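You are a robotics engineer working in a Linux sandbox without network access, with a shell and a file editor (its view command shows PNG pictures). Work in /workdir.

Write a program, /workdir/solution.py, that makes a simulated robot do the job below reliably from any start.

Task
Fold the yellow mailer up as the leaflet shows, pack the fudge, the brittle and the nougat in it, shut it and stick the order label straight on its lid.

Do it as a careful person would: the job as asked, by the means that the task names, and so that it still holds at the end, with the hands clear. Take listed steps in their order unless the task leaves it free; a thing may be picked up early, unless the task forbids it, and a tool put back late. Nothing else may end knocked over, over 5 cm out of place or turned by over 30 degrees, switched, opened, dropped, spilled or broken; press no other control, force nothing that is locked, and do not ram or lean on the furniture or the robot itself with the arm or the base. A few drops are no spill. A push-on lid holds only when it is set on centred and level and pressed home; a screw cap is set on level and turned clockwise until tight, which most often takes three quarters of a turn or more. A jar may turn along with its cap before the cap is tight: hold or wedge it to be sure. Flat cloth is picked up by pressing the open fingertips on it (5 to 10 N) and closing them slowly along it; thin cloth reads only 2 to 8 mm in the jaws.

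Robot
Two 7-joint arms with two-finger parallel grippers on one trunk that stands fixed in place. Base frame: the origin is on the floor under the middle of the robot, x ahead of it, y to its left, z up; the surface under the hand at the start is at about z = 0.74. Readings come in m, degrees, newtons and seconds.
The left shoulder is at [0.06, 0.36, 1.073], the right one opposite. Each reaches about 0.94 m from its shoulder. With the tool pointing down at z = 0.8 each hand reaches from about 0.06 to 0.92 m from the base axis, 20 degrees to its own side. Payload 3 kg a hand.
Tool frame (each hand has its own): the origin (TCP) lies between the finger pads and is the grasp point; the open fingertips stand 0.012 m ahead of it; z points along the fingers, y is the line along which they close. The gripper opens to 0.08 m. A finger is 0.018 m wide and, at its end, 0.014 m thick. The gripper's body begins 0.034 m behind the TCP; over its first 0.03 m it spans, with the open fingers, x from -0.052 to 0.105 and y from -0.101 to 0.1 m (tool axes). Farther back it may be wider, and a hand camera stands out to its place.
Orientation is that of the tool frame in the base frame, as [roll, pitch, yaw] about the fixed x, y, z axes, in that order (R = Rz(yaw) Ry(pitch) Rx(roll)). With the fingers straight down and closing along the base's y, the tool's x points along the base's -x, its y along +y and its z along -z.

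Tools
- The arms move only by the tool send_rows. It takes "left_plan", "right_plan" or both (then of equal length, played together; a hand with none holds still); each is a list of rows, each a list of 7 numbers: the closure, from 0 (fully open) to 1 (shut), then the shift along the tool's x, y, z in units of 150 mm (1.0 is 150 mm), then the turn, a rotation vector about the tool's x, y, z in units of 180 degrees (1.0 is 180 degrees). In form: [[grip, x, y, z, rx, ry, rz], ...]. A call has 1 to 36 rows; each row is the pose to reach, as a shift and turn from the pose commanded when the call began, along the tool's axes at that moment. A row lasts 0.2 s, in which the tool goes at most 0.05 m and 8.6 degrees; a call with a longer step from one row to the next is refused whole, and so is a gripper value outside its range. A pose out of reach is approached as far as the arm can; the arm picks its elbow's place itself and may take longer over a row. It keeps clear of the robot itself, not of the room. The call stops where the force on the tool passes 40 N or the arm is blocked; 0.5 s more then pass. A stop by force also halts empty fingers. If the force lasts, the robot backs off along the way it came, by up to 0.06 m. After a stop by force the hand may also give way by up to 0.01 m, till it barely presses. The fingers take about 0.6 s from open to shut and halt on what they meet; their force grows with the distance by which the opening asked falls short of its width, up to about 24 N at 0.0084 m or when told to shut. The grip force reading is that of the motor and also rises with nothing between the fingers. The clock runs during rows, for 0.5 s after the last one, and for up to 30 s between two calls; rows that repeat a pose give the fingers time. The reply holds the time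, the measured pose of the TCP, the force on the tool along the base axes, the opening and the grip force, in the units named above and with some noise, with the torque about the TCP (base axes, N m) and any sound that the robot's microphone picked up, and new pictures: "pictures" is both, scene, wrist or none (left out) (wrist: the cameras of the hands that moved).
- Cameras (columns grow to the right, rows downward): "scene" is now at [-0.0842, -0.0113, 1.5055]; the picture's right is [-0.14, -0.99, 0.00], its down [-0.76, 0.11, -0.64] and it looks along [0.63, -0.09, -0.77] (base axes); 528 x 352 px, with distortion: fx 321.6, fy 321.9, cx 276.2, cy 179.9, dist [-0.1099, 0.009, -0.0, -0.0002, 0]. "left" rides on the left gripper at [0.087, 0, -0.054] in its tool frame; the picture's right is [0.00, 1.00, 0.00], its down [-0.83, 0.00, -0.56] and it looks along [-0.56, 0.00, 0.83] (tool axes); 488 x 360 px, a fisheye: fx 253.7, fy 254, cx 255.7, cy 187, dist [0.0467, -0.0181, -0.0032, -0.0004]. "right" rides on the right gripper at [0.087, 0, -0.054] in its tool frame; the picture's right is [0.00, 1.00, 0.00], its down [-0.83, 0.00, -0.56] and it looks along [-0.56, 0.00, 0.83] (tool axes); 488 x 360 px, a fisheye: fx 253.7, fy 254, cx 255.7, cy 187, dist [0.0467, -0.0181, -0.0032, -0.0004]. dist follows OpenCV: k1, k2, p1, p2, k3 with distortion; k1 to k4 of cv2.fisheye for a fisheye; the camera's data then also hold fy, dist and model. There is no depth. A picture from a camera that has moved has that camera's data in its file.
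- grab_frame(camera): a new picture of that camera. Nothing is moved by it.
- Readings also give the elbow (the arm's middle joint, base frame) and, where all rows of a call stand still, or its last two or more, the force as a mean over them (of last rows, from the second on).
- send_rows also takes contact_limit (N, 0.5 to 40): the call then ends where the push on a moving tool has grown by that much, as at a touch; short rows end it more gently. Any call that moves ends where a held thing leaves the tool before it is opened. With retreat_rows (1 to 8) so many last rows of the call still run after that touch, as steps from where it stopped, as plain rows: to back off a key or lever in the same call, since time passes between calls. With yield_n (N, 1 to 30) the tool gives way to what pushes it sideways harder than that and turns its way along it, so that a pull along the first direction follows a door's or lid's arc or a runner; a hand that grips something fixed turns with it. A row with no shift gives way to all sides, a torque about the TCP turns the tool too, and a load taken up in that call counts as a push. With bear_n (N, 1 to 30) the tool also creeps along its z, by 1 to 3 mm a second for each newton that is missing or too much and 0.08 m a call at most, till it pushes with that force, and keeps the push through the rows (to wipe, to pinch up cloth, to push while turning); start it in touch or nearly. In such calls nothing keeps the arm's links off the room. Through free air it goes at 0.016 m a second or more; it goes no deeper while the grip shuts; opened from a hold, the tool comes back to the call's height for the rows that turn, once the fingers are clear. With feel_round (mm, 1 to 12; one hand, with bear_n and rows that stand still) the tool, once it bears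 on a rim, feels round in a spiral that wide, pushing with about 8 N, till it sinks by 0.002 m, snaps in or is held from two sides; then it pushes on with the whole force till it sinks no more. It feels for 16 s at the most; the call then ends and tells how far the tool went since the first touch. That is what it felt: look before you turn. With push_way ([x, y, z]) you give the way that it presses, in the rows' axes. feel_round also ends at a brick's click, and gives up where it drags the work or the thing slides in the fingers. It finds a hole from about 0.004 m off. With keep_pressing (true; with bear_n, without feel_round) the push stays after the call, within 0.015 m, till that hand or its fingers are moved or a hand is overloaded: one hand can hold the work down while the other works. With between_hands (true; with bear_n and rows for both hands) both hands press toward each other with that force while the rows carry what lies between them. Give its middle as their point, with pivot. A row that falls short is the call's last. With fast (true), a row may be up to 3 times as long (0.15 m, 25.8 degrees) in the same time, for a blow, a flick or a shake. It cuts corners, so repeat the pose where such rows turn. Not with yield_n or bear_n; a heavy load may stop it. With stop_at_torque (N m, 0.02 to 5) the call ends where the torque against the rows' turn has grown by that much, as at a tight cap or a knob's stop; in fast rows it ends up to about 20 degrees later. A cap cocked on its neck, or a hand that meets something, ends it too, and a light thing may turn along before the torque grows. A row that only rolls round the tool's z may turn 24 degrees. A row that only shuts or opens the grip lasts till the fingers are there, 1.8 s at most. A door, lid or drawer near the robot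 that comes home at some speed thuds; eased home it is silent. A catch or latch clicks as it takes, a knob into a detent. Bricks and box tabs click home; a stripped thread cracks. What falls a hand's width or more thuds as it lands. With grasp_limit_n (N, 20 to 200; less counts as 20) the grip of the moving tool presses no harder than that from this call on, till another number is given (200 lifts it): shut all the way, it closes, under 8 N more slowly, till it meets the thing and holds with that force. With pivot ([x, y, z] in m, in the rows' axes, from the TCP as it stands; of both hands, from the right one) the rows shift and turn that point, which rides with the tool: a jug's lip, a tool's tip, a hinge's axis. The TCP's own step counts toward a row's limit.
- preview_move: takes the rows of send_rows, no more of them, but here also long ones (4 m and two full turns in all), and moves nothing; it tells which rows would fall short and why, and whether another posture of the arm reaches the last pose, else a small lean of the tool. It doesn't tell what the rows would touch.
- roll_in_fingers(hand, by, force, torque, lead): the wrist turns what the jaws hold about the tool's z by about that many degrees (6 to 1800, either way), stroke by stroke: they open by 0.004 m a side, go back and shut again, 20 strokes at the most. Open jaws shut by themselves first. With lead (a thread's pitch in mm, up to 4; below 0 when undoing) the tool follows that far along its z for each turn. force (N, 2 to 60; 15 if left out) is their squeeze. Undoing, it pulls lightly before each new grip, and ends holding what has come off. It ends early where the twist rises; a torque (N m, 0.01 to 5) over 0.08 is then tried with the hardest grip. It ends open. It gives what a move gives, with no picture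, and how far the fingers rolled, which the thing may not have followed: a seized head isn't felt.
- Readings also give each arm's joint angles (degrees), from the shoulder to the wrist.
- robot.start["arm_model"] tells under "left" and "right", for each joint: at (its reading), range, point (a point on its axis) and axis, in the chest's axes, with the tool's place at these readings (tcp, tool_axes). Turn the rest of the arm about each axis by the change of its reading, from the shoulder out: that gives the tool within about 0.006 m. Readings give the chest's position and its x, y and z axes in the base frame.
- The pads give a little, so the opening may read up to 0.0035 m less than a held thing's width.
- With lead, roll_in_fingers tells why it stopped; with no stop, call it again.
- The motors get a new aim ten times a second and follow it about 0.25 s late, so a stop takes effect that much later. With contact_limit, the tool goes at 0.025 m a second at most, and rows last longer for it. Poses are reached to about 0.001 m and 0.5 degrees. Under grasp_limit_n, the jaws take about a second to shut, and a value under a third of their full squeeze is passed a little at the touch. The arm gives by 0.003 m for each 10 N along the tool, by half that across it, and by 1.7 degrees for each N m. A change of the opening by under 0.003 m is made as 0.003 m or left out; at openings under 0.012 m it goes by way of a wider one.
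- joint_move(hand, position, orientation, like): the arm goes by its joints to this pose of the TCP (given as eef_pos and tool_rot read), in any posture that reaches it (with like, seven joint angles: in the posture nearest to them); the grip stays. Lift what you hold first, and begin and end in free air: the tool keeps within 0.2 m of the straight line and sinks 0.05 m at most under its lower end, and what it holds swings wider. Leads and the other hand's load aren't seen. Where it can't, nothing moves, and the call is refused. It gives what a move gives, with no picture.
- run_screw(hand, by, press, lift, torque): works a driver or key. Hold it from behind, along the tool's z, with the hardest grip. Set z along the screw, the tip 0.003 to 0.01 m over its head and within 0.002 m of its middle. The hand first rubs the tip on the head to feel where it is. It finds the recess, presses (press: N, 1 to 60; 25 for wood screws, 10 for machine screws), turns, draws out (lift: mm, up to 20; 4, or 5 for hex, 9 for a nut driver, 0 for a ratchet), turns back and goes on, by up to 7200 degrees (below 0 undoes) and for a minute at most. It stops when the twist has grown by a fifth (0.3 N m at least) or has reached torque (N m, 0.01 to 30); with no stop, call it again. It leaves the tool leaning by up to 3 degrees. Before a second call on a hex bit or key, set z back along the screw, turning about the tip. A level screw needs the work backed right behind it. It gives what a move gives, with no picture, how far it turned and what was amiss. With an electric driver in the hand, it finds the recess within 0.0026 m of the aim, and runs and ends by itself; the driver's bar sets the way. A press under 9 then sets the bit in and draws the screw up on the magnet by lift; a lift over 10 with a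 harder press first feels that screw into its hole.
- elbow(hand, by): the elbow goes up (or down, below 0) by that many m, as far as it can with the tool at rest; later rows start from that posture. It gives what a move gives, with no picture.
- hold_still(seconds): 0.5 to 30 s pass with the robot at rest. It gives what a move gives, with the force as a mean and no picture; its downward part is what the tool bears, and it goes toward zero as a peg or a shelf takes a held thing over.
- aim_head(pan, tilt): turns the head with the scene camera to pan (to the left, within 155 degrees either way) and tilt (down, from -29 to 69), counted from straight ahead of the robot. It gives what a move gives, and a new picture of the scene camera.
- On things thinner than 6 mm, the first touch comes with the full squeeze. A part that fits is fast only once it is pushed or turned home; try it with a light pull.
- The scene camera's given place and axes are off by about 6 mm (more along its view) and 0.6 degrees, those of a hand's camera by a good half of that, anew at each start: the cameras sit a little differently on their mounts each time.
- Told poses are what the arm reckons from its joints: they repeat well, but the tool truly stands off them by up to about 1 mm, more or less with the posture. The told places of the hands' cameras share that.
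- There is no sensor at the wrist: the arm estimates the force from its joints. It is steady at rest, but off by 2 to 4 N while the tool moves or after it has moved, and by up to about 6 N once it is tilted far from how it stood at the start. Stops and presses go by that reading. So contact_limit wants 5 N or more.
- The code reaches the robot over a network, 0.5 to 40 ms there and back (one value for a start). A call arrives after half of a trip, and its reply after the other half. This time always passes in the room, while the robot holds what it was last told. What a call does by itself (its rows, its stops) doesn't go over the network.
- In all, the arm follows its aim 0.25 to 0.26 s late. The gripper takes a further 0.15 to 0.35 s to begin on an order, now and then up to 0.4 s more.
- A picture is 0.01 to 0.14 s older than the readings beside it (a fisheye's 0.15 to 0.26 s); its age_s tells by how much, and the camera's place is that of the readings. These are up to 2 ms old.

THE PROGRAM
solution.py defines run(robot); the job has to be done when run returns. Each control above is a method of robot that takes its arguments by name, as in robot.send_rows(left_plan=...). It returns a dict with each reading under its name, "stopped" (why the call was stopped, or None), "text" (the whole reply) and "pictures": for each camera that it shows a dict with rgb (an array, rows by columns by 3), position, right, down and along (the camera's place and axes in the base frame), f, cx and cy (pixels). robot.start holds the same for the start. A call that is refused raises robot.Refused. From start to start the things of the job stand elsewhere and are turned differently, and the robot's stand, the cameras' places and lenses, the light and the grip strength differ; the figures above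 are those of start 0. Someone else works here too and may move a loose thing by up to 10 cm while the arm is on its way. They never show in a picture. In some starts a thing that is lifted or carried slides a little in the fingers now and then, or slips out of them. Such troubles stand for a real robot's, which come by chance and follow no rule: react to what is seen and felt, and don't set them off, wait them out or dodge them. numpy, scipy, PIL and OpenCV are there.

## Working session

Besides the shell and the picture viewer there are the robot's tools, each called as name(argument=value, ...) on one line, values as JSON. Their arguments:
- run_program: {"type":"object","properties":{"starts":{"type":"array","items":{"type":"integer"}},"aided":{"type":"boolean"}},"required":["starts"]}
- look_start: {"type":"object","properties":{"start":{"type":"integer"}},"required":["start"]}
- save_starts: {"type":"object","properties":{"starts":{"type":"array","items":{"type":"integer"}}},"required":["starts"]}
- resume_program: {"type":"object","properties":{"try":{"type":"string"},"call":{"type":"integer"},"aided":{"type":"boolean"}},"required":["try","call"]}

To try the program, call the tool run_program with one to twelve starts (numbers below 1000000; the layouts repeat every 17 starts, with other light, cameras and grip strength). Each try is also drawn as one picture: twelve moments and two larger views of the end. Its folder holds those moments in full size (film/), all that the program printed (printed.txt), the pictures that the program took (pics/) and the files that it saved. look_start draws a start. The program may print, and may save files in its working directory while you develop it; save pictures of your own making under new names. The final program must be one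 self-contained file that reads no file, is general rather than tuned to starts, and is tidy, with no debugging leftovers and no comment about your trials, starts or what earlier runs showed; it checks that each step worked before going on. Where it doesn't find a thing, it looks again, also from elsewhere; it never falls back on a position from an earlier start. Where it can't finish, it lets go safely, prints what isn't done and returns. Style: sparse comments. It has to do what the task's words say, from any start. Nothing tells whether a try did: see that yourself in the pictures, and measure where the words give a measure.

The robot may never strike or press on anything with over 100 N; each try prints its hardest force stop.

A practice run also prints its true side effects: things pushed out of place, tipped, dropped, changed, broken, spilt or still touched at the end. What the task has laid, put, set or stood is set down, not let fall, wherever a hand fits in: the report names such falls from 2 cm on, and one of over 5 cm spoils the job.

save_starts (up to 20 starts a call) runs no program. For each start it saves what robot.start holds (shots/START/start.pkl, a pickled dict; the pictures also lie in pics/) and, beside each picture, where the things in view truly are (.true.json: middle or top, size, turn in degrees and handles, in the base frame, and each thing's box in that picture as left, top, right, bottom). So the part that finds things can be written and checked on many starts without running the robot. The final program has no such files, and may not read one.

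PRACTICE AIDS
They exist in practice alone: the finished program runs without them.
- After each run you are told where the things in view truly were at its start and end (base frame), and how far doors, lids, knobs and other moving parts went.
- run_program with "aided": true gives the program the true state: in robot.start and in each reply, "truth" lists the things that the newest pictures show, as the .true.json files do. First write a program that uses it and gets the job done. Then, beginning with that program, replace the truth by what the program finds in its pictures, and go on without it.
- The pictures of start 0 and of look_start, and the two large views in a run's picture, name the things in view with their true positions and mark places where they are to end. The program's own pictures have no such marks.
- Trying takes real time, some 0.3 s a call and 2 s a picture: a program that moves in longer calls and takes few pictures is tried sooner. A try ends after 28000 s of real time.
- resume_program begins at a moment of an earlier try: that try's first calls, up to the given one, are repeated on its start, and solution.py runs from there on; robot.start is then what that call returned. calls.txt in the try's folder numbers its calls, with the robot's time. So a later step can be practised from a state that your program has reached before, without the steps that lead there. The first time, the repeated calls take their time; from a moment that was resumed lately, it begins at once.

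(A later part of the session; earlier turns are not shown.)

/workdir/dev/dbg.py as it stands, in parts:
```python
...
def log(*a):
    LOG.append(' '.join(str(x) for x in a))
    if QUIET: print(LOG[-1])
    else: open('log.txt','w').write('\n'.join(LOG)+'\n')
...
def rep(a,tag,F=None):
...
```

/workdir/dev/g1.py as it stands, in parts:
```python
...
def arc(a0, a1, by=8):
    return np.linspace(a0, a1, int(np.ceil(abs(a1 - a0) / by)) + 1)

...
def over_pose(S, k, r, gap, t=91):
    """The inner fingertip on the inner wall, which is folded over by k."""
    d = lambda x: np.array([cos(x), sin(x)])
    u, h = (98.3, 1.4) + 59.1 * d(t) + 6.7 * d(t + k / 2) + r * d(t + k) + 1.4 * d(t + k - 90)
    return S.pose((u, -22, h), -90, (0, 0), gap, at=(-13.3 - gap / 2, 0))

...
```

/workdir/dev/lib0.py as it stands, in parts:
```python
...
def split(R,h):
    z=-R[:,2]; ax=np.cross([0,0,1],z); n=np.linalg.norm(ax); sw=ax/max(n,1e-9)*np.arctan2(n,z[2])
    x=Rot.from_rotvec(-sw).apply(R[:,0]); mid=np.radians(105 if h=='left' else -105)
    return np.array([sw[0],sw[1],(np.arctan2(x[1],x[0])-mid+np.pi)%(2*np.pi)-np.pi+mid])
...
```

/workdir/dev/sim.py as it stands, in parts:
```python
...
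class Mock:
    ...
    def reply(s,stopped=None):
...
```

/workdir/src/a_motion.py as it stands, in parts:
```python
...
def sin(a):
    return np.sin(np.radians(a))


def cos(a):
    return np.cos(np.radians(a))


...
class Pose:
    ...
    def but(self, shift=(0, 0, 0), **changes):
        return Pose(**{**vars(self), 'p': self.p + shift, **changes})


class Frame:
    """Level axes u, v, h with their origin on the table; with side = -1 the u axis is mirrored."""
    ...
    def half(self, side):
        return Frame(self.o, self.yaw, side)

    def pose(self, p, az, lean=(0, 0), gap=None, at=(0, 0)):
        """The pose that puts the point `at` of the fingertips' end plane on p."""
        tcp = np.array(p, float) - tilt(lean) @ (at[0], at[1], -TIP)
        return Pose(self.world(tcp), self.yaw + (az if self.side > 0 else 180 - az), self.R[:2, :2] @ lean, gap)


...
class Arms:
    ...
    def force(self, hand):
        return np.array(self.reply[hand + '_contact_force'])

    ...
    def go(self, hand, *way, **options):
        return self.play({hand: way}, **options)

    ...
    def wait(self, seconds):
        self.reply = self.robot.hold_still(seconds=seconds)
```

```bash
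cd /workdir; grep -n "" runs/036_start9/calls.txt | sed -n 66,73p; cat > dev/x5.py <<'E'
def leaned(B, side, wall, h=29):
    return B.half(side).pose((74, -58.9 - h * cos(wall), h * sin(wall)), 0, (8, wall - 90), 0)

def run(robot):
    a = Arms(robot); B = Frame((620, 0, 740), -90); side = 1; S = B.half(side); hand, other = 'right', 'left'
    a.aim[hand].gap = 0; a.aim[other].gap = 0
    at = lambda u, h, gap: S.pose((u, -22, h), -90, (0, 0), gap)
    rep(a, 'start')
    a.go(other, leaned(B, -side, 79), swing=3); rep(a, 'leaned')
    a.go(hand, *[over_pose(S, 35, 46, 56).but(gap=g) for g in (0, 14, 28, 42, 56, 56, 56)]); rep(a, 'open!')
    a.go(hand, *[over_pose(S, k, 46, 56) for k in arc(35, 80, 6)[1:]], at(86, 53, 56), step=8); rep(a, 'flat!')
    a.go(hand, at(81, 52, 44), at(81, 52, 44), step=5); rep(a, 'astride!')
    a.go(hand, at(80, 24, 42), step=6); rep(a, 'down!')
    a.go(hand, *[at(100.5 - g / 2, 24, g) for g in (35, 28, 21, 13, 13, 13, 13)]); rep(a, 'shut!')
    a.go(other, leaned(B, -side, 91), swing=2); rep(a, 'upright')
    a.wait(2); rep(a, 'waited')
    for h in (19, 17, 15, 13):
        a.go(hand, at(94, h, 13), step=2); rep(a, 'h%d' % h)
    a.go(hand, *[at(94, 13, 0)] * 4); rep(a, 'pinch')
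    a.go(hand, at(94, 20, 0), *[at(90, 22, 30)] * 4); rep(a, 'opened')
    a.go(hand, *[at(88, 22, 60)] * 4); rep(a, 'opened'); a.go(hand, at(88, 90, 60)); rep(a, 'up')
    robot.grab_frame(camera='right')
E
cat src/a_motion.py dev/dbg.py dev/g1.py dev/x5.py > solution.py
```

```text
66:66 160.2 s send_rows
67:67 162.0 s send_rows
68:68 163.7 s send_rows
69:69 165.0 s send_rows
70:70 167.3 s send_rows
71:71 170.0 s send_rows
72:72 171.1 s send_rows
73:73 173.0 s send_rows
```

resume_program(try="036_start9", call=69, aided=true)

```text
start 9: the program ran to its end; ended at 191 s after 17 calls; force stops 1, the hardest at 40 N; side effects: sw box front is still touched; picture: runs/038_start9/film.png
truly, at the start (base frame, m): yellow mailer middle [0.629, -0.001, 0.741], turned -172.0 degrees; fudge middle [0.499, 0.239, 0.748], turned 129.0 degrees; yellow mailer inside top [0.629, -0.005, 0.743], turned -172.0 degrees; brittle middle [0.656, 0.316, 0.748], turned -70.0 degrees; nougat middle [0.496, 0.387, 0.748], turned 102.0 degrees; order label middle [0.46, -0.359, 0.815], turned -112.0 degrees; yellow mailer right back ear middle [0.522, -0.105, 0.741], turned to 0.0 degrees (shut 90.0, open 0.0); yellow mailer right lid wing middle [0.547, -0.192, 0.741], turned to 0.0 degrees (shut 90.0, open 0.0); yellow mailer right outer wall middle [0.502, -0.02, 0.741], turned to -0.0 degrees (shut 90.0, open 0.0); yellow mailer back wall middle [0.642, -0.089, 0.741], turned to -0.0 degrees (shut 90.0, open 0.0); yellow mailer right wall top middle [0.469, -0.025, 0.741], turned to 0.0 degrees (shut 90.0, open 0.0); yellow mailer right inner wall middle [0.437, -0.029, 0.741], turned to 0.0 degrees (shut 90.0, open 0.0); yellow mailer lid middle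 [0.654, -0.175, 0.741], turned to -0.0 degrees (shut 90.0, open 0.0); yellow mailer right front ear middle [0.496, 0.068, 0.741], turned to -0.0 degrees (shut 90.0, open 0.0); yellow mailer tuck flap middle [0.666, -0.257, 0.741], turned to -0.0 degrees (shut 90.0, open 0.0); yellow mailer front wall middle [0.616, 0.086, 0.741], turned to 0.0 degrees (shut 90.0, open 0.0)
truly, at the end (base frame, m): yellow mailer middle [0.622, 0.0, 0.742], turned -90.0 degrees; fudge middle [0.499, 0.239, 0.748], turned 129.0 degrees; yellow mailer inside top [0.626, 0.0, 0.743], turned -90.0 degrees; brittle middle [0.656, 0.316, 0.748], turned -70.0 degrees; nougat middle [0.496, 0.387, 0.748], turned 102.0 degrees; order label middle [0.46, -0.36, 0.815], turned -112.0 degrees; yellow mailer left front ear middle [0.549, 0.117, 0.77], turned to -31.8 degrees (shut 90.0, open 0.0); yellow mailer right inner wall middle [0.623, -0.108, 0.806], turned to 67.5 degrees (shut 90.0, open 0.0); yellow mailer right wall top middle [0.623, -0.135, 0.791], turned to 36.9 degrees (shut 90.0, open 0.0); yellow mailer right front ear middle [0.59, -0.096, 0.769], turned to 87.6 degrees (shut 90.0, open 0.0); yellow mailer front wall middle [0.563, 0.0, 0.771], turned to 90.9 degrees (shut 90.0, open 0.0); yellow mailer right outer wall middle [0.623, -0.117, 0.765], turned to 51.9 degrees (shut 90.0, open 0.0); yellow mailer left outer wall middle [0.621, 0.128, 0.742], turned to 0.8 degrees (shut 90.0, open 0.0); yellow mailer left wall top middle [0.621, 0.161, 0.742], turned to 1.3 degrees (shut 90.0, open 0.0); yellow mailer left inner wall middle [0.621, 0.193, 0.744], turned to 1.1 degrees (shut 90.0, open 0.0); yellow mailer left back ear middle [0.709, 0.122, 0.742], turned to 1.4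 degrees (shut 90.0, open 0.0)
truly, parts that move: yellow mailer right back ear turns from 90 (shut) to 0 (open) degrees: 0 at the start, 0 to 0 on the way, 0 at the end; yellow mailer right lid wing turns from 90 (shut) to 0 (open) degrees: 0 at the start, 0 to 0 on the way, 0 at the end; yellow mailer right outer wall turns from 90 (shut) to 0 (open) degrees: -0 at the start, -0 to 94 on the way, 51.9 at the end; yellow mailer back wall turns from 90 (shut) to 0 (open) degrees: -0 at the start, -0 to -0 on the way, -0 at the end; yellow mailer right wall top turns from 90 (shut) to 0 (open) degrees: 0 at the start, 0 to 70.9 on the way, 36.9 at the end; yellow mailer right inner wall turns from 90 (shut) to 0 (open) degrees: 0 at the start, 0 to 117 on the way, 67.5 at the end; yellow mailer lid turns from 90 (shut) to 0 (open) degrees: -0 at the start, -0 to -0 on the way, 0 at the end; yellow mailer right front ear turns from 90 (shut) to 0 (open) degrees: -0 at the start, -63.9 to 148.2 on the way, 87.6 at the end
```

```bash
cd /workdir; ./lg 9 p | sed -E 's/ (lfe|low|lwt|liw|lbe)=[-0-9.]+//g'
```

```text
/workdir/runs/038_start9
start 165.0 riw=5 rwt=6 fw=90 rfe=89 row=88 [620,-2,742 y-90.0 t0]  L[-77.3,-58.7,43.6] F[-1.5,1.0,7.6] g2.9/28 R[109.8,-22.7,116.7] F[1.1,-0.1,1.0] g0.0/22  
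leaned 166.3 riw=4.8 rwt=5 fw=80 rfe=89 row=88 [621,-1,742 y-89.0 t1]  L[-76.5,-66.4,42.8] F[-2.6,1.1,13.5] g2.9/28 R[110.5,-25.5,116.8] F[0.5,1.3,1.0] g0.0/22  
open! 169.2 riw=13 rwt=18 fw=80 rfe=117 row=94 [621,0,742 y-89.0 t0]  L[-75.8,-66.6,42.7] F[-3.0,1.7,12.1] g2.9/28 R[109.8,-24.7,116.9] F[2.3,2.6,-0.2] g55.9/0  
flat! 171.9 rwt=65 riw=39 rfe=103 row=93 fw=80 [622,0,742 y-89.0 t0]  L[-75.9,-67.5,42.6] F[-2.5,0.4,12.4] g2.9/28 R[85.3,-24.7,66.7] F[2.9,1.5,5.4] g55.9/0  
astride! 173.0 rwt=71 riw=39 rfe=93 row=88 fw=80 [622,0,742 y-89.0 t0]  L[-75.8,-67.4,42.6] F[-2.7,0.7,12.1] g2.9/28 R[80.5,-25.1,64.8] F[0.6,1.3,2.1] g43.9/0  
down! 175.0 rfe=94 riw=78 row=90 rwt=63 fw=80 [622,0,742 y-89.0 t0]  L[-75.9,-67.3,42.6] F[-3.1,0.9,13.1] g2.9/28 R[79.2,-25.7,36.2] F[3.0,-0.6,2.3] g41.8/3  
shut! 178.1 rfe=90 riw=117 row=90 rwt=56 fw=81 [622,0,743 y-89.0 t1]  L[-76.0,-66.9,42.5] F[-2.3,2.3,11.8] g2.9/28 R[93.3,-25.6,37.1] F[0.1,-0.2,4.5] g13.7/2  
upright 179.8 rfe=90 riw=116 row=90 rwt=57 fw=91 [622,-1,742 y-89.0 t0]  L[-77.0,-58.3,43.1] F[-0.1,0.5,12.3] g2.9/28 R[92.6,-25.4,35.9] F[1.1,-0.0,-0.7] g13.4/2  
waited 182.3 rfe=90 riw=116 row=90 rwt=57 fw=91 [622,-1,742 y-89.0 t0]  L[-77.0,-58.1,43.1] F[-0.6,0.9,12.1] g2.9/28 R[92.6,-25.4,35.9] F[1.0,-0.1,-0.7] g13.4/1  
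h19 183.4 rfe=90 riw=115 row=90 rwt=59 fw=91 [622,-1,742 y-89.0 t0]  L[-77.0,-58.1,43.1] F[-0.8,0.7,12.3] g2.9/28 R[92.4,-24.7,32.2] F[1.9,-0.6,3.8] g13.7/2  
h17 184.2 rfe=90 row=90 riw=114 rwt=60 fw=91 [622,-1,741 y-89.0 t0]  L[-77.0,-58.1,43.1] F[-0.8,1.4,12.0] g2.9/28 R[92.6,-24.5,31.0] F[0.7,-0.6,4.7] g13.7/2  
h15 184.9 rfe=90 row=90 riw=112 rwt=62 fw=91 [622,-1,741 y-89.0 t0]  L[-77.0,-58.1,43.0] F[-0.5,1.1,11.2] g2.9/28 R[92.7,-24.4,30.9] F[1.3,-0.0,8.0] g13.7/3  
h13 185.6 rfe=90 riw=109 row=90 rwt=65 fw=91 [622,-1,741 y-89.0 t0]  L[-77.0,-58.2,43.0] F[-0.5,1.1,11.9] g2.9/28 R[92.5,-24.3,30.5] F[1.8,-0.8,11.2] g14.1/3  
pinch 187.5 rfe=90 row=90 riw=112 rwt=68 fw=91 [623,0,741 y-89.0 t0]  L[-76.5,-59.0,43.0] F[-1.9,2.0,10.9] g2.9/28 R[94.9,-24.9,30.3] F[7.0,-1.9,12.0] g9.2/28  
opened 189.0 rfe=90 riw=102 row=88 rwt=56 fw=91 [622,0,742 y-90.0 t0]  L[-76.5,-59.1,43.0] F[-4.6,1.1,11.3] g2.9/28 R[89.2,-23.4,34.3] F[-0.4,1.5,-0.6] g30.4/0  
opened 190.3 rfe=89 riw=92 row=86 rwt=51 fw=91 [622,0,742 y-90.0 t0]  L[-76.5,-59.1,43.0] F[-4.7,1.4,10.9] g2.9/28 R[87.2,-23.5,34.1] F[1.0,0.7,0.4] g60.5/0  
up 191.2 riw=68 rwt=37 rfe=88 fw=91 row=52 [622,0,742 y-90.0 t0]  L[-76.4,-59.0,43.0] F[-4.9,1.9,10.5] g2.9/28 R[87.7,-24.0,101.7] F[1.0,0.4,0.4] g60.5/0  
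```

```bash
cd /workdir; grep " 187.5 " runs/038_start9/calls.txt; cat > dev/x5.py <<'E'
def run(robot):
    a = Arms(robot); B = Frame((620, 0, 740), -90); side = 1; S = B.half(side); hand, other = 'right', 'left'
    a.aim[hand].gap = 0; a.aim[other].gap = 0
    at = lambda u, h, gap: S.pose((u, -22, h), -90, (0, 0), gap)
    rep(a, 'start')
    for h in (13, 11, 9, 7, 5, 3):
        a.go(hand, at(95, h, 0), step=2); rep(a, 'h%d' % h)
        if a.force(hand)[2] > 29: break
    a.wait(3); rep(a, 'waited'); log(a.reply['text'][:100])
    a.go(hand, at(95, 16, 0), step=3); rep(a, 'eased')
    a.go(hand, at(94, 20, 0), *[at(92, 22, 24)] * 4); rep(a, 'opened')
    a.go(hand, *[at(88, 22, 60)] * 4); rep(a, 'opened'); a.go(hand, at(88, 90, 60)); rep(a, 'up')
    robot.grab_frame(camera='right')
E
cat src/a_motion.py dev/dbg.py dev/g1.py dev/x5.py > solution.py
```

```text
82 187.5 s send_rows
```

resume_program(try="038_start9", call=82, aided=true)

```text
start 9: the program ran to its end; ended at 198 s after 9 calls; force stops 0; side effects: sw box front is still touched; picture: runs/039_start9/film.png
truly, at the start (base frame, m): yellow mailer middle [0.629, -0.001, 0.741], turned -172.0 degrees; fudge middle [0.499, 0.239, 0.748], turned 129.0 degrees; yellow mailer inside top [0.629, -0.005, 0.743], turned -172.0 degrees; brittle middle [0.656, 0.316, 0.748], turned -70.0 degrees; nougat middle [0.496, 0.387, 0.748], turned 102.0 degrees; order label middle [0.46, -0.359, 0.815], turned -112.0 degrees; yellow mailer right back ear middle [0.522, -0.105, 0.741], turned to 0.0 degrees (shut 90.0, open 0.0); yellow mailer right lid wing middle [0.547, -0.192, 0.741], turned to 0.0 degrees (shut 90.0, open 0.0); yellow mailer right outer wall middle [0.502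, -0.02, 0.741], turned to -0.0 degrees (shut 90.0, open 0.0); yellow mailer back wall middle [0.642, -0.089, 0.741], turned to -0.0 degrees (shut 90.0, open 0.0); yellow mailer right wall top middle [0.469, -0.025, 0.741], turned to 0.0 degrees (shut 90.0, open 0.0); yellow mailer right inner wall middle [0.437, -0.029, 0.741], turned to 0.0 degrees (shut 90.0, open 0.0); yellow mailer lid middle [0.654, -0.175, 0.741], turned to -0.0 degrees (shut 90.0, open 0.0); yellow mailer right front ear middle [0.496, 0.068, 0.741], turned to -0.0 degrees (shut 90.0, open 0.0); yellow mailer tuck flap middle [0.666, -0.257, 0.741], turned to -0.0 degrees (shut 90.0, open 0.0); yellow mailer front wall middle [0.616, 0.086, 0.741], turned to 0.0 degrees (shut 90.0, open 0.0)
truly, at the end (base frame, m): yellow mailer middle [0.622, 0.0, 0.742], turned -90.0 degrees; fudge middle [0.499, 0.239, 0.748], turned 129.0 degrees; yellow mailer inside top [0.626, 0.0, 0.743], turned -90.0 degrees; brittle middle [0.656, 0.316, 0.748], turned -70.0 degrees; nougat middle [0.496, 0.387, 0.748], turned 102.0 degrees; order label middle [0.46, -0.36, 0.815], turned -112.0 degrees; yellow mailer right wall top middle [0.622, -0.095, 0.802], turned to 71.8 degrees (shut 90.0, open 0.0); yellow mailer left front ear middle [0.549, 0.117, 0.77], turned to -31.8 degrees (shut 90.0, open 0.0); yellow mailer right inner wall middle [0.622, -0.091, 0.774], turned to 107.2 degrees (shut 90.0, open 0.0); yellow mailer right front ear middle [0.59, -0.095, 0.769], turned to 89.6 degrees (shut 90.0, open 0.0); yellow mailer right outer wall middle [0.622, -0.098, 0.771], turned to 89.8 degrees (shut 90.0, open 0.0); yellow mailer front wall middle [0.563, 0.0, 0.771], turned to 91.0 degrees (shut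 90.0, open 0.0); yellow mailer left outer wall middle [0.621, 0.128, 0.742], turned to 0.8 degrees (shut 90.0, open 0.0); yellow mailer left wall top middle [0.621, 0.161, 0.742], turned to 1.3 degrees (shut 90.0, open 0.0); yellow mailer left inner wall middle [0.621, 0.193, 0.744], turned to 1.1 degrees (shut 90.0, open 0.0); yellow mailer right back ear middle [0.709, -0.121, 0.742], turned to 0.0 degrees (shut 90.0, open 0.0)
truly, parts that move: yellow mailer right back ear turns from 90 (shut) to 0 (open) degrees: 0 at the start, 0 to 0 on the way, 0 at the end; yellow mailer right lid wing turns from 90 (shut) to 0 (open) degrees: 0 at the start, 0 to 0 on the way, 0 at the end; yellow mailer right outer wall turns from 90 (shut) to 0 (open) degrees: -0 at the start, -0 to 94 on the way, 89.8 at the end; yellow mailer back wall turns from 90 (shut) to 0 (open) degrees: -0 at the start, -0 to -0 on the way, -0 at the end; yellow mailer right wall top turns from 90 (shut) to 0 (open) degrees: 0 at the start, 0 to 72.2 on the way, 71.8 at the end; yellow mailer right inner wall turns from 90 (shut) to 0 (open) degrees: 0 at the start, 0 to 117 on the way, 107.2 at the end; yellow mailer lid turns from 90 (shut) to 0 (open) degrees: -0 at the start, -0 to -0 on the way, -0 at the end; yellow mailer right front ear turns from 90 (shut) to 0 (open) degrees: -0 at the start, -0 to 117 on the way, 89.6 at the end
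```

```bash
cd /workdir; ./lg 9 p | sed -E 's/ (lfe|low|lwt|liw|lbe)=[-0-9.]+//g'
```

```text
/workdir/runs/039_start9
start 187.5 rfe=90 row=90 riw=112 rwt=68 fw=91 [623,0,741 y-89.0 t0]  L[-76.7,-59.0,43.2] F[-1.9,2.0,10.9] g2.9/28 R[94.8,-24.9,30.0] F[7.0,-1.9,12.0] g9.2/28  
h13 188.6 rfe=90 row=90 riw=112 rwt=68 fw=91 [623,0,741 y-89.0 t0]  L[-76.8,-59.0,43.2] F[-1.9,2.3,10.6] g2.9/28 R[94.8,-24.9,30.0] F[8.7,-2.0,21.1] g9.2/28  
h11 189.3 rfe=90 row=90 riw=112 rwt=68 fw=91 [623,0,741 y-89.0 t0]  L[-76.8,-59.0,43.1] F[-1.5,2.9,10.5] g2.9/28 R[94.7,-24.9,30.0] F[9.3,-2.3,24.0] g9.2/28  
h9 190.0 rfe=90 row=90 riw=111 rwt=69 fw=91 [623,0,741 y-89.0 t0]  L[-76.8,-59.0,43.1] F[-2.4,2.8,10.2] g2.9/28 R[94.7,-24.9,29.9] F[10.8,-6.3,32.1] g9.2/28  
waited 193.5 rfe=90 row=90 riw=108 rwt=72 fw=91 [623,0,741 y-89.0 t0]  L[-76.9,-59.0,43.0] F[-1.5,3.3,9.5] g2.9/28 R[94.6,-24.8,29.6] F[10.8,-5.4,30.3] g9.2/28  
time_s: 193.5
left_eef_pos: [0.5627, 0.0759, 0.783]
left_tool_rot: [-179.2, 8.4, 90.5]
left_contact_
eased 194.6 rfe=90 row=90 riw=108 rwt=72 fw=91 [623,0,741 y-89.0 t0]  L[-76.9,-58.9,43.0] F[-2.2,2.0,11.3] g2.9/28 R[94.6,-24.8,29.6] F[7.5,1.3,14.0] g9.2/28  
opened 196.1 rfe=90 riw=107 row=90 rwt=72 fw=91 [622,0,741 y-90.0 t0]  L[-76.6,-59.2,42.6] F[-4.0,1.7,11.5] g2.9/28 R[90.2,-25.8,30.0] F[-1.4,1.2,3.5] g24.4/0  
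opened 197.4 rfe=90 riw=107 row=90 rwt=72 fw=91 [622,0,741 y-90.0 t0]  L[-76.6,-59.1,42.6] F[-4.3,2.1,11.8] g2.9/28 R[85.9,-25.6,29.7] F[2.4,0.5,2.3] g60.3/0  
up 198.3 rwt=72 riw=107 rfe=90 row=90 fw=91 [622,0,742 y-90.0 t0]  L[-76.5,-59.1,42.6] F[-3.6,2.7,10.9] g2.9/28 R[86.5,-25.3,96.8] F[0.6,0.2,-0.6] g60.3/0  
```

```bash
cd /workdir; grep " 196.1 " runs/039_start9/calls.txt; cat > dev/x5.py <<'E'
def run(robot):
    a = Arms(robot); B = Frame((620, 0, 740), -90); side = 1; S = B.half(side); hand, other = 'right', 'left'
    a.aim[hand].gap = 24; a.aim[other].gap = 0
    at = lambda u, h, gap: S.pose((u + 2, -22, h), -90, (0, 0), gap)
    rep(a, 'start'); log(a.reply['text'])
    for h in (18, 16, 14, 12, 10, 8, 6, 4):
        a.go(hand, at(92, h, 24), step=2); rep(a, 'h%d' % h); log([l for l in a.reply['text'].split('\n') if not l.startswith(('left', 'right', 'time', 'chest', 'head'))])
        if a.force(hand)[2] > 27: break
    a.wait(3); rep(a, 'waited')
    a.go(hand, at(92, 22, 24), step=3); rep(a, 'eased')
    a.go(hand, at(88, 90, 40)); rep(a, 'up')
    robot.grab_frame(camera='right')
    a.go(hand, S.pose((20, -20, 90), 180, (0, 0), 40)); robot.grab_frame(camera='right')
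E
cat src/a_motion.py dev/dbg.py dev/g1.py dev/x5.py > solution.py; sed -i 's/a.go(hand, S.pose((20, -20, 90), 180, (0, 0), 40)); robot.grab_frame(camera=.right.)/release(a, B, -1); a.go("left", clamp(B, -1, 200, 40).but((0, 150, 0))); a.go(hand, S.pose((70, 0, 80), -179, (0, 0), 80)); robot.grab_frame(camera="right"); rep(a, "end")/' solution.py
```

```text
88 196.1 s send_rows
```

resume_program(try="039_start9", call=89, aided=true)

```text
start 9: the program ran to its end; ended at 217 s after 16 calls; force stops 0; side effects: none; picture: runs/040_start9/film.png
truly, at the start (base frame, m): yellow mailer middle [0.629, -0.001, 0.741], turned -172.0 degrees; fudge middle [0.499, 0.239, 0.748], turned 129.0 degrees; yellow mailer inside top [0.629, -0.005, 0.743], turned -172.0 degrees; brittle middle [0.656, 0.316, 0.748], turned -70.0 degrees; nougat middle [0.496, 0.387, 0.748], turned 102.0 degrees; order label middle [0.46, -0.359, 0.815], turned -112.0 degrees; yellow mailer right back ear middle [0.522, -0.105, 0.741], turned to 0.0 degrees (shut 90.0, open 0.0); yellow mailer right lid wing middle [0.547, -0.192, 0.741], turned to 0.0 degrees (shut 90.0, open 0.0); yellow mailer right outer wall middle [0.502, -0.02, 0.741], turned to -0.0 degrees (shut 90.0, open 0.0); yellow mailer back wall middle [0.642, -0.089, 0.741], turned to -0.0 degrees (shut 90.0, open 0.0); yellow mailer right wall top middle [0.469, -0.025, 0.741], turned to 0.0 degrees (shut 90.0, open 0.0); yellow mailer right inner wall middle [0.437, -0.029, 0.741], turned to 0.0 degrees (shut 90.0, open 0.0); yellow mailer lid middle [0.654, -0.175, 0.741], turned to -0.0 degrees (shut 90.0, open 0.0); yellow mailer right front ear middle [0.496, 0.068, 0.741], turned to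 -0.0 degrees (shut 90.0, open 0.0); yellow mailer tuck flap middle [0.666, -0.257, 0.741], turned to -0.0 degrees (shut 90.0, open 0.0); yellow mailer front wall middle [0.616, 0.086, 0.741], turned to 0.0 degrees (shut 90.0, open 0.0)
truly, at the end (base frame, m): yellow mailer middle [0.621, -0.001, 0.742], turned -90.0 degrees; fudge middle [0.499, 0.239, 0.748], turned 129.0 degrees; yellow mailer inside top [0.625, -0.001, 0.743], turned -90.0 degrees; brittle middle [0.656, 0.316, 0.748], turned -70.0 degrees; nougat middle [0.496, 0.387, 0.748], turned 102.0 degrees; order label middle [0.46, -0.36, 0.815], turned -112.0 degrees; yellow mailer right wall top middle [0.621, -0.097, 0.801], turned to 88.0 degrees (shut 90.0, open 0.0); yellow mailer right inner wall middle [0.621, -0.093, 0.772], turned to 91.3 degrees (shut 90.0, open 0.0); yellow mailer right outer wall middle [0.621, -0.1, 0.771], turned to 89.5 degrees (shut 90.0, open 0.0); yellow mailer right front ear middle [0.589, -0.097, 0.769], turned to 89.5 degrees (shut 90.0, open 0.0); yellow mailer front wall middle [0.562, -0.002, 0.771], turned to 90.6 degrees (shut 90.0, open 0.0); yellow mailer right back ear middle [0.708, -0.122, 0.742], turned to 0.0 degrees (shut 90.0, open 0.0); yellow mailer back wall middle [0.709, -0.001, 0.742], turned to -0.0 degrees (shut 90.0, open 0.0); yellow mailer right lid wing middle [0.798, -0.109, 0.742], turned to 0.1 degrees (shut 90.0, open 0.0); yellow mailer left front ear middle [0.547, 0.115, 0.77], turned to -31.8 degrees (shut 90.0, open 0.0); yellow mailer lid middle [0.796, 0.0, 0.742], turned to -0.0 degrees (shut 90.0, open 0.0)
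truly, parts that move: yellow mailer right back ear turns from 90 (shut) to 0 (open) degrees: 0 at the start, 0 to 0 on the way, 0 at the end; yellow mailer right lid wing turns from 90 (shut) to 0 (open) degrees: 0 at the start, 0 to 0.1 on the way, 0.1 at the end; yellow mailer right outer wall turns from 90 (shut) to 0 (open) degrees: -0 at the start, -0 to 90.5 on the way, 89.5 at the end; yellow mailer back wall turns from 90 (shut) to 0 (open) degrees: -0 at the start, -0 to -0 on the way, -0 at the end; yellow mailer right wall top turns from 90 (shut) to 0 (open) degrees: 0 at the start, 0 to 89.1 on the way, 88 at the end; yellow mailer right inner wall turns from 90 (shut) to 0 (open) degrees: 0 at the start, 0 to 111.8 on the way, 91.3 at the end; yellow mailer lid turns from 90 (shut) to 0 (open) degrees: -0 at the start, -0 to -0 on the way, -0 at the end; yellow mailer right front ear turns from 90 (shut) to 0 (open) degrees: -0 at the start, -0 to 90.1 on the way, 89.5 at the end
```

```bash
cd /workdir; ./lg 9 p | sed -E 's/ (lfe|low|lwt|liw|lbe)=[-0-9.]+//g'; ls runs/040_start9/pics
```

```text
/workdir/runs/040_start9
start 197.4 rfe=90 riw=107 row=90 rwt=72 fw=91 [622,0,741 y-90.0 t0]  L[-76.7,-59.2,42.9] F[-4.3,2.1,11.8] g2.9/28 R[85.9,-25.4,29.8] F[2.4,0.5,2.3] g60.3/0  
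time_s: 197.4
left_eef_pos: [0.5628, 0.0767, 0.7829]
left_tool_rot: [-179.1, 8.3, 90.2]
left_contact_force: [2.1, 4.3, 11.8]
left_mean force: [1.88, 4.25, 11.8]
left_ft_torque: [0.01, 0.28, -0.15]
left_finger_gap: 0.0029
left_grip_force: 28.0
left_joint angles: [29.7, 32.5, -0.4, 121.5, 19.8, 24.0, -78.4]
left_elbow: [0.268, 0.242, 1.2949]
right_eef_pos: [0.5966, -0.0859, 0.7698]
right_tool_rot: [179.8, -0.2, 179.7]
right_contact_force: [0.5, -2.4, 2.3]
right_mean force: [0.38, -2.43, 2.39]
right_ft_torque: [0.28, -0.16, 0.05]
right_finger_gap: 0.0603
right_grip_force: 0.0
right_joint angles: [13.6, 38.5, 12.8, 113.3, -15.5, 30.0, 37.6]
right_elbow: [0.308, -0.2809, 1.27]
right joints allow a turn about the tool's z of: [60.0, -270.0]
chest position: [-0.0004, -0.0, 1.073]
chest axes: [[1.0, 0.0, 0.0003], [0.0, 1.0, 0.0], [-0.0003, 0.0, 1.0]]
head pan, tilt: [-1.2, 49.2]
stops so far: 1, the hardest at 40 N
h18 198.9 rfe=90 row=90 riw=107 rwt=72 fw=91 [622,0,742 y-90.0 t0]  L[-76.5,-59.2,42.9] F[-4.0,2.0,11.7] g2.9/28 R[94.5,-24.8,30.0] F[-0.2,-0.6,0.7] g24.4/0  
['stops so far: 1, the hardest at 40 N']
h16 199.7 rfe=90 row=90 riw=108 rwt=72 fw=91 [622,0,741 y-90.0 t0]  L[-76.5,-59.2,42.8] F[-3.9,2.1,11.5] g2.9/28 R[94.3,-24.2,29.9] F[-0.2,-0.5,4.1] g24.4/0  
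['stops so far: 1, the hardest at 40 N']
h14 200.4 rfe=90 riw=102 row=90 rwt=77 fw=91 [622,0,741 y-90.0 t0]  L[-76.5,-59.3,42.8] F[-3.3,2.1,11.1] g2.9/28 R[93.7,-23.7,29.1] F[-0.7,-3.0,6.4] g24.4/0  
['stops so far: 1, the hardest at 40 N']
h12 201.1 rfe=90 riw=99 row=90 rwt=80 fw=91 [622,0,741 y-90.0 t0]  L[-76.5,-59.3,42.8] F[-3.2,2.3,11.4] g2.9/28 R[93.6,-23.7,28.8] F[-0.6,-4.5,9.0] g24.4/0  heard: click, click 
['heard: click, click', 'stops so far: 1, the hardest at 40 N']
h10 201.8 rfe=90 riw=99 row=90 rwt=80 fw=91 [622,0,741 y-90.0 t0]  L[-76.5,-59.3,42.8] F[-3.6,2.9,10.2] g2.9/28 R[93.2,-23.7,28.7] F[0.5,-7.0,14.3] g24.4/0  
['stops so far: 1, the hardest at 40 N']
h8 202.5 rfe=90 riw=94 row=90 rwt=86 fw=91 [622,0,741 y-90.0 t0]  L[-76.4,-59.3,42.7] F[-3.0,2.8,10.4] g2.9/28 R[92.8,-23.8,27.9] F[1.1,-8.6,17.0] g24.4/0  
['stops so far: 1, the hardest at 40 N']
h6 203.2 rfe=90 riw=92 row=90 rwt=89 fw=91 [622,0,741 y-90.0 t0]  L[-76.4,-59.3,42.7] F[-3.5,3.1,10.5] g2.9/28 R[92.7,-23.8,27.7] F[0.1,-8.9,19.6] g24.4/0  
['stops so far: 1, the hardest at 40 N']
h4 203.9 rfe=90 riw=91 row=90 rwt=89 fw=91 [622,0,741 y-90.0 t0]  L[-76.4,-59.3,42.7] F[-3.5,3.5,10.1] g2.9/28 R[92.7,-23.7,27.6] F[1.1,-10.9,24.4] g24.4/0  
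['stops so far: 1, the hardest at 40 N']
waited 207.4 rfe=90 riw=91 row=90 rwt=89 fw=91 [622,0,741 y-90.0 t0]  L[-76.4,-59.3,42.6] F[-2.7,3.3,9.6] g2.9/28 R[92.7,-23.6,27.6] F[1.3,-11.3,25.1] g24.4/0  
eased 209.1 rfe=90 riw=91 row=90 rwt=88 fw=91 [622,0,741 y-90.0 t0]  L[-76.3,-59.3,42.6] F[-4.0,1.1,12.4] g2.9/28 R[94.8,-24.1,33.0] F[0.2,0.3,0.6] g24.4/0  
up 210.0 rwt=88 rfe=90 riw=91 row=90 fw=91 [622,0,742 y-90.0 t0]  L[-76.3,-59.3,42.5] F[-3.7,1.8,11.0] g2.9/28 R[90.8,-24.6,101.5] F[0.8,0.9,0.5] g40.3/0  
end 216.7 rwt=88 riw=91 row=90 rfe=90 fw=91 [621,-1,742 y-90.0 t0]  R[69.8,-0.5,91.8] F[1.1,-0.0,-0.5] g80.0/0  
135_right.json
135_right.png
139_right.json
139_right.png
```

```bash
cd /workdir; cat > dev/x5.py <<'E'
def run(robot):
    a = Arms(robot); B = Frame((620, 0, 740), -90); side = 1; S = B.half(side); hand, other = 'right', 'left'
    a.aim[hand].gap = 44; a.aim[other].gap = 0
    at = lambda u, h, gap, roll=0: S.pose((u, -22, h), -90, (roll, 0), gap)
    rep(a, 'start')
    a.go(hand, at(82, 22, 42, -7), step=6); rep(a, 'down!')
    a.go(hand, *[at(102 - max(g, 20) / 2, 22, g, -7) for g in (35, 28, 21, 14, 7, 0, 0, 0, 0)]); rep(a, 'shut!')
    for u, h, roll in ((92, 22.5, -4), (92.5, 23, -1), (93, 23, 2), (94, 23, 5), (95, 22, 0)):
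        a.go(hand, *[at(u, h, 0, roll)] * 3); rep(a, 'roll%d' % roll)
    a.wait(2); rep(a, 'waited')
    for h in (18, 15, 12):
        a.go(hand, at(95, h, 0), step=2); rep(a, 'h%d' % h)
    a.go(hand, *[at(95, 12, 20)] * 5); rep(a, 'opened')
    for h in (10, 8):
        a.go(hand, at(95, h, 20), step=2); rep(a, 'h%d' % h)
    a.go(hand, at(95, 22, 20), at(90, 22, 50), at(90, 22, 50), at(90, 22, 50), at(88, 90, 50)); rep(a, 'up')
E
cat src/a_motion.py dev/dbg.py dev/g1.py dev/x5.py > solution.py
```

```text
(no output)
```

resume_program(try="036_start9", call=72, aided=true)

```text
start 9: the program ran to its end; ended at 194 s after 15 calls; force stops 0; side effects: sw box front is still touched; picture: runs/041_start9/film.png
truly, at the start (base frame, m): yellow mailer middle [0.629, -0.001, 0.741], turned -172.0 degrees; fudge middle [0.499, 0.239, 0.748], turned 129.0 degrees; yellow mailer inside top [0.629, -0.005, 0.743], turned -172.0 degrees; brittle middle [0.656, 0.316, 0.748], turned -70.0 degrees; nougat middle [0.496, 0.387, 0.748], turned 102.0 degrees; order label middle [0.46, -0.359, 0.815], turned -112.0 degrees; yellow mailer right back ear middle [0.522, -0.105, 0.741], turned to 0.0 degrees (shut 90.0, open 0.0); yellow mailer right lid wing middle [0.547, -0.192, 0.741], turned to 0.0 degrees (shut 90.0, open 0.0); yellow mailer right outer wall middle [0.502, -0.02, 0.741], turned to -0.0 degrees (shut 90.0, open 0.0); yellow mailer back wall middle [0.642, -0.089, 0.741], turned to -0.0 degrees (shut 90.0, open 0.0); yellow mailer right wall top middle [0.469, -0.025, 0.741], turned to 0.0 degrees (shut 90.0, open 0.0); yellow mailer right inner wall middle [0.437, -0.029, 0.741], turned to 0.0 degrees (shut 90.0, open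 0.0); yellow mailer lid middle [0.654, -0.175, 0.741], turned to -0.0 degrees (shut 90.0, open 0.0); yellow mailer right front ear middle [0.496, 0.068, 0.741], turned to -0.0 degrees (shut 90.0, open 0.0); yellow mailer tuck flap middle [0.666, -0.257, 0.741], turned to -0.0 degrees (shut 90.0, open 0.0); yellow mailer front wall middle [0.616, 0.086, 0.741], turned to 0.0 degrees (shut 90.0, open 0.0)
truly, at the end (base frame, m): yellow mailer middle [0.621, -0.002, 0.741], turned -90.0 degrees; fudge middle [0.499, 0.239, 0.748], turned 129.0 degrees; yellow mailer inside top [0.625, -0.002, 0.743], turned -90.0 degrees; brittle middle [0.656, 0.316, 0.748], turned -70.0 degrees; nougat middle [0.496, 0.387, 0.748], turned 102.0 degrees; order label middle [0.46, -0.36, 0.815], turned -112.0 degrees; yellow mailer left front ear middle [0.547, 0.115, 0.77], turned to -34.2 degrees (shut 90.0, open 0.0); yellow mailer right wall top middle [0.62, -0.097, 0.801], turned to 88.0 degrees (shut 90.0, open 0.0); yellow mailer right front ear middle [0.588, -0.097, 0.77], turned to 89.5 degrees (shut 90.0, open 0.0); yellow mailer right inner wall middle [0.62, -0.093, 0.772], turned to 91.3 degrees (shut 90.0, open 0.0); yellow mailer right outer wall middle [0.62, -0.1, 0.771], turned to 89.5 degrees (shut 90.0, open 0.0); yellow mailer front wall middle [0.562, -0.002, 0.771], turned to 89.8 degrees (shut 90.0, open 0.0); yellow mailer left outer wall middle [0.621, 0.126, 0.742], turned to 0.8 degrees (shut 90.0, open 0.0); yellow mailer left wall top middle [0.621, 0.159, 0.742], turned to 1.3 degrees (shut 90.0, open 0.0); yellow mailer left inner wall middle [0.621, 0.191, 0.744], turned to 1.1 degrees (shut 90.0, open 0.0); yellow mailer right back ear middle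 [0.708, -0.123, 0.742], turned to 0.0 degrees (shut 90.0, open 0.0)
truly, parts that move: yellow mailer right back ear turns from 90 (shut) to 0 (open) degrees: 0 at the start, 0 to 0 on the way, 0 at the end; yellow mailer right lid wing turns from 90 (shut) to 0 (open) degrees: 0 at the start, 0 to 0 on the way, 0 at the end; yellow mailer right outer wall turns from 90 (shut) to 0 (open) degrees: -0 at the start, -0 to 90.5 on the way, 89.5 at the end; yellow mailer back wall turns from 90 (shut) to 0 (open) degrees: -0 at the start, -0 to -0 on the way, -0 at the end; yellow mailer right wall top turns from 90 (shut) to 0 (open) degrees: 0 at the start, 0 to 98.8 on the way, 88 at the end; yellow mailer right inner wall turns from 90 (shut) to 0 (open) degrees: 0 at the start, 0 to 119.1 on the way, 91.3 at the end; yellow mailer lid turns from 90 (shut) to 0 (open) degrees: -0 at the start, -0 to -0 on the way, -0 at the end; yellow mailer right front ear turns from 90 (shut) to 0 (open) degrees: -0 at the start, -0 to 90.1 on the way, 89.5 at the end
```

```bash
cd /workdir; ./lg 9 p | sed -E 's/ (lfe|low|lwt|liw|lbe)=[-0-9.]+//g'
```

```text
/workdir/runs/041_start9
start 171.1 rwt=98 riw=9 rfe=90 row=89 fw=90 [621,-1,742 y-90.0 t0]  L[-76.4,-59.6,43.6] F[-2.3,1.4,6.6] g2.9/28 R[80.2,-23.9,64.1] F[0.5,-0.0,2.1] g43.9/0  
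down! 173.6 rfe=90 riw=45 row=89 rwt=99 fw=90 [621,-2,742 y-90.0 t0]  L[-77.1,-59.7,43.6] F[-2.2,1.5,6.5] g2.9/29 R[79.6,-23.2,34.8] F[1.4,0.8,3.0] g42.0/2  
shut! 177.2 rfe=90 riw=110 row=90 rwt=70 fw=90 [621,0,742 y-90.0 t0]  L[-76.7,-59.5,43.3] F[-5.8,1.1,6.4] g2.9/28 R[94.3,-22.6,35.4] F[9.8,1.1,4.7] g10.5/26  
roll-4 178.3 rfe=90 riw=113 row=90 rwt=67 fw=90 [621,0,742 y-90.0 t0]  L[-76.7,-59.5,43.3] F[-6.4,0.5,6.9] g2.9/28 R[94.5,-22.7,35.6] F[6.2,2.0,3.5] g9.7/24  
roll-1 179.4 rfe=90 riw=117 row=90 rwt=63 fw=90 [621,0,742 y-90.0 t0]  L[-76.7,-59.5,43.3] F[-6.0,0.7,6.7] g2.9/29 R[94.6,-22.8,35.8] F[4.1,1.3,1.9] g9.0/22  
roll2 180.5 rfe=90 riw=118 row=90 rwt=61 fw=90 [621,0,742 y-90.0 t0]  L[-76.3,-59.5,43.3] F[-5.0,0.9,6.6] g2.9/27 R[94.7,-23.3,35.7] F[0.7,1.9,1.2] g9.0/22  
roll5 181.6 rfe=90 riw=119 row=90 rwt=60 fw=90 [621,-1,741 y-90.0 t0]  L[-76.9,-59.5,43.3] F[-2.3,1.9,6.2] g2.9/28 R[94.5,-23.2,35.7] F[0.4,-1.6,3.0] g9.9/25  
roll0 182.7 rfe=90 riw=113 row=90 rwt=67 fw=90 [621,-1,742 y-90.0 t0]  L[-76.8,-59.5,43.3] F[-3.4,1.9,5.7] g2.9/28 R[94.5,-23.1,35.4] F[2.0,0.6,6.7] g9.2/22  
waited 185.2 rfe=90 riw=113 row=90 rwt=67 fw=90 [621,-1,741 y-90.0 t0]  L[-76.8,-59.5,43.2] F[-2.9,1.9,5.8] g2.9/29 R[94.6,-23.1,35.3] F[2.2,0.4,6.8] g9.2/23  
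h18 186.1 rfe=90 riw=112 row=90 rwt=67 fw=90 [621,-1,741 y-90.0 t0]  L[-76.8,-59.5,43.2] F[-3.0,2.5,6.4] g2.9/28 R[94.5,-23.1,35.3] F[2.9,-3.4,15.0] g9.2/23  
h15 187.1 rfe=90 riw=112 row=90 rwt=68 fw=90 [621,-1,741 y-90.0 t0]  L[-76.7,-59.5,43.2] F[-2.8,3.0,5.5] g2.9/28 R[94.4,-23.0,35.2] F[4.0,-5.4,19.6] g9.2/23  
h12 188.0 rfe=90 riw=108 row=90 rwt=72 fw=90 [621,-1,741 y-90.0 t0]  L[-76.7,-59.6,43.2] F[-2.2,2.9,5.5] g2.9/29 R[94.7,-23.2,34.8] F[5.0,-7.9,24.7] g9.2/23  
opened 190.7 rfe=90 riw=106 row=90 rwt=74 fw=90 [621,-1,742 y-90.0 t0]  L[-76.0,-59.6,43.3] F[-1.9,1.4,6.9] g2.9/28 R[95.2,-23.6,34.7] F[-0.5,1.9,0.1] g20.4/0  
h10 191.4 rfe=90 riw=94 row=90 rwt=87 fw=90 [621,-1,741 y-90.0 t0]  L[-76.0,-59.6,43.2] F[-1.4,2.6,5.6] g2.9/28 R[93.0,-22.6,28.1] F[1.9,-2.7,12.5] g20.4/0  heard: click, click 
h8 192.1 rfe=90 riw=91 row=90 rwt=89 fw=90 [621,-1,741 y-90.0 t0]  L[-75.9,-59.6,43.2] F[-0.8,2.9,5.2] g2.9/28 R[92.8,-22.6,27.8] F[3.1,-4.3,18.2] g20.4/0  
up 193.8 rwt=88 rfe=90 riw=91 row=90 fw=90 [621,-2,741 y-90.0 t0]  L[-76.8,-59.6,43.2] F[-1.4,1.8,5.3] g2.9/28 R[86.7,-24.2,102.1] F[1.4,1.2,-1.0] g50.4/0  
```

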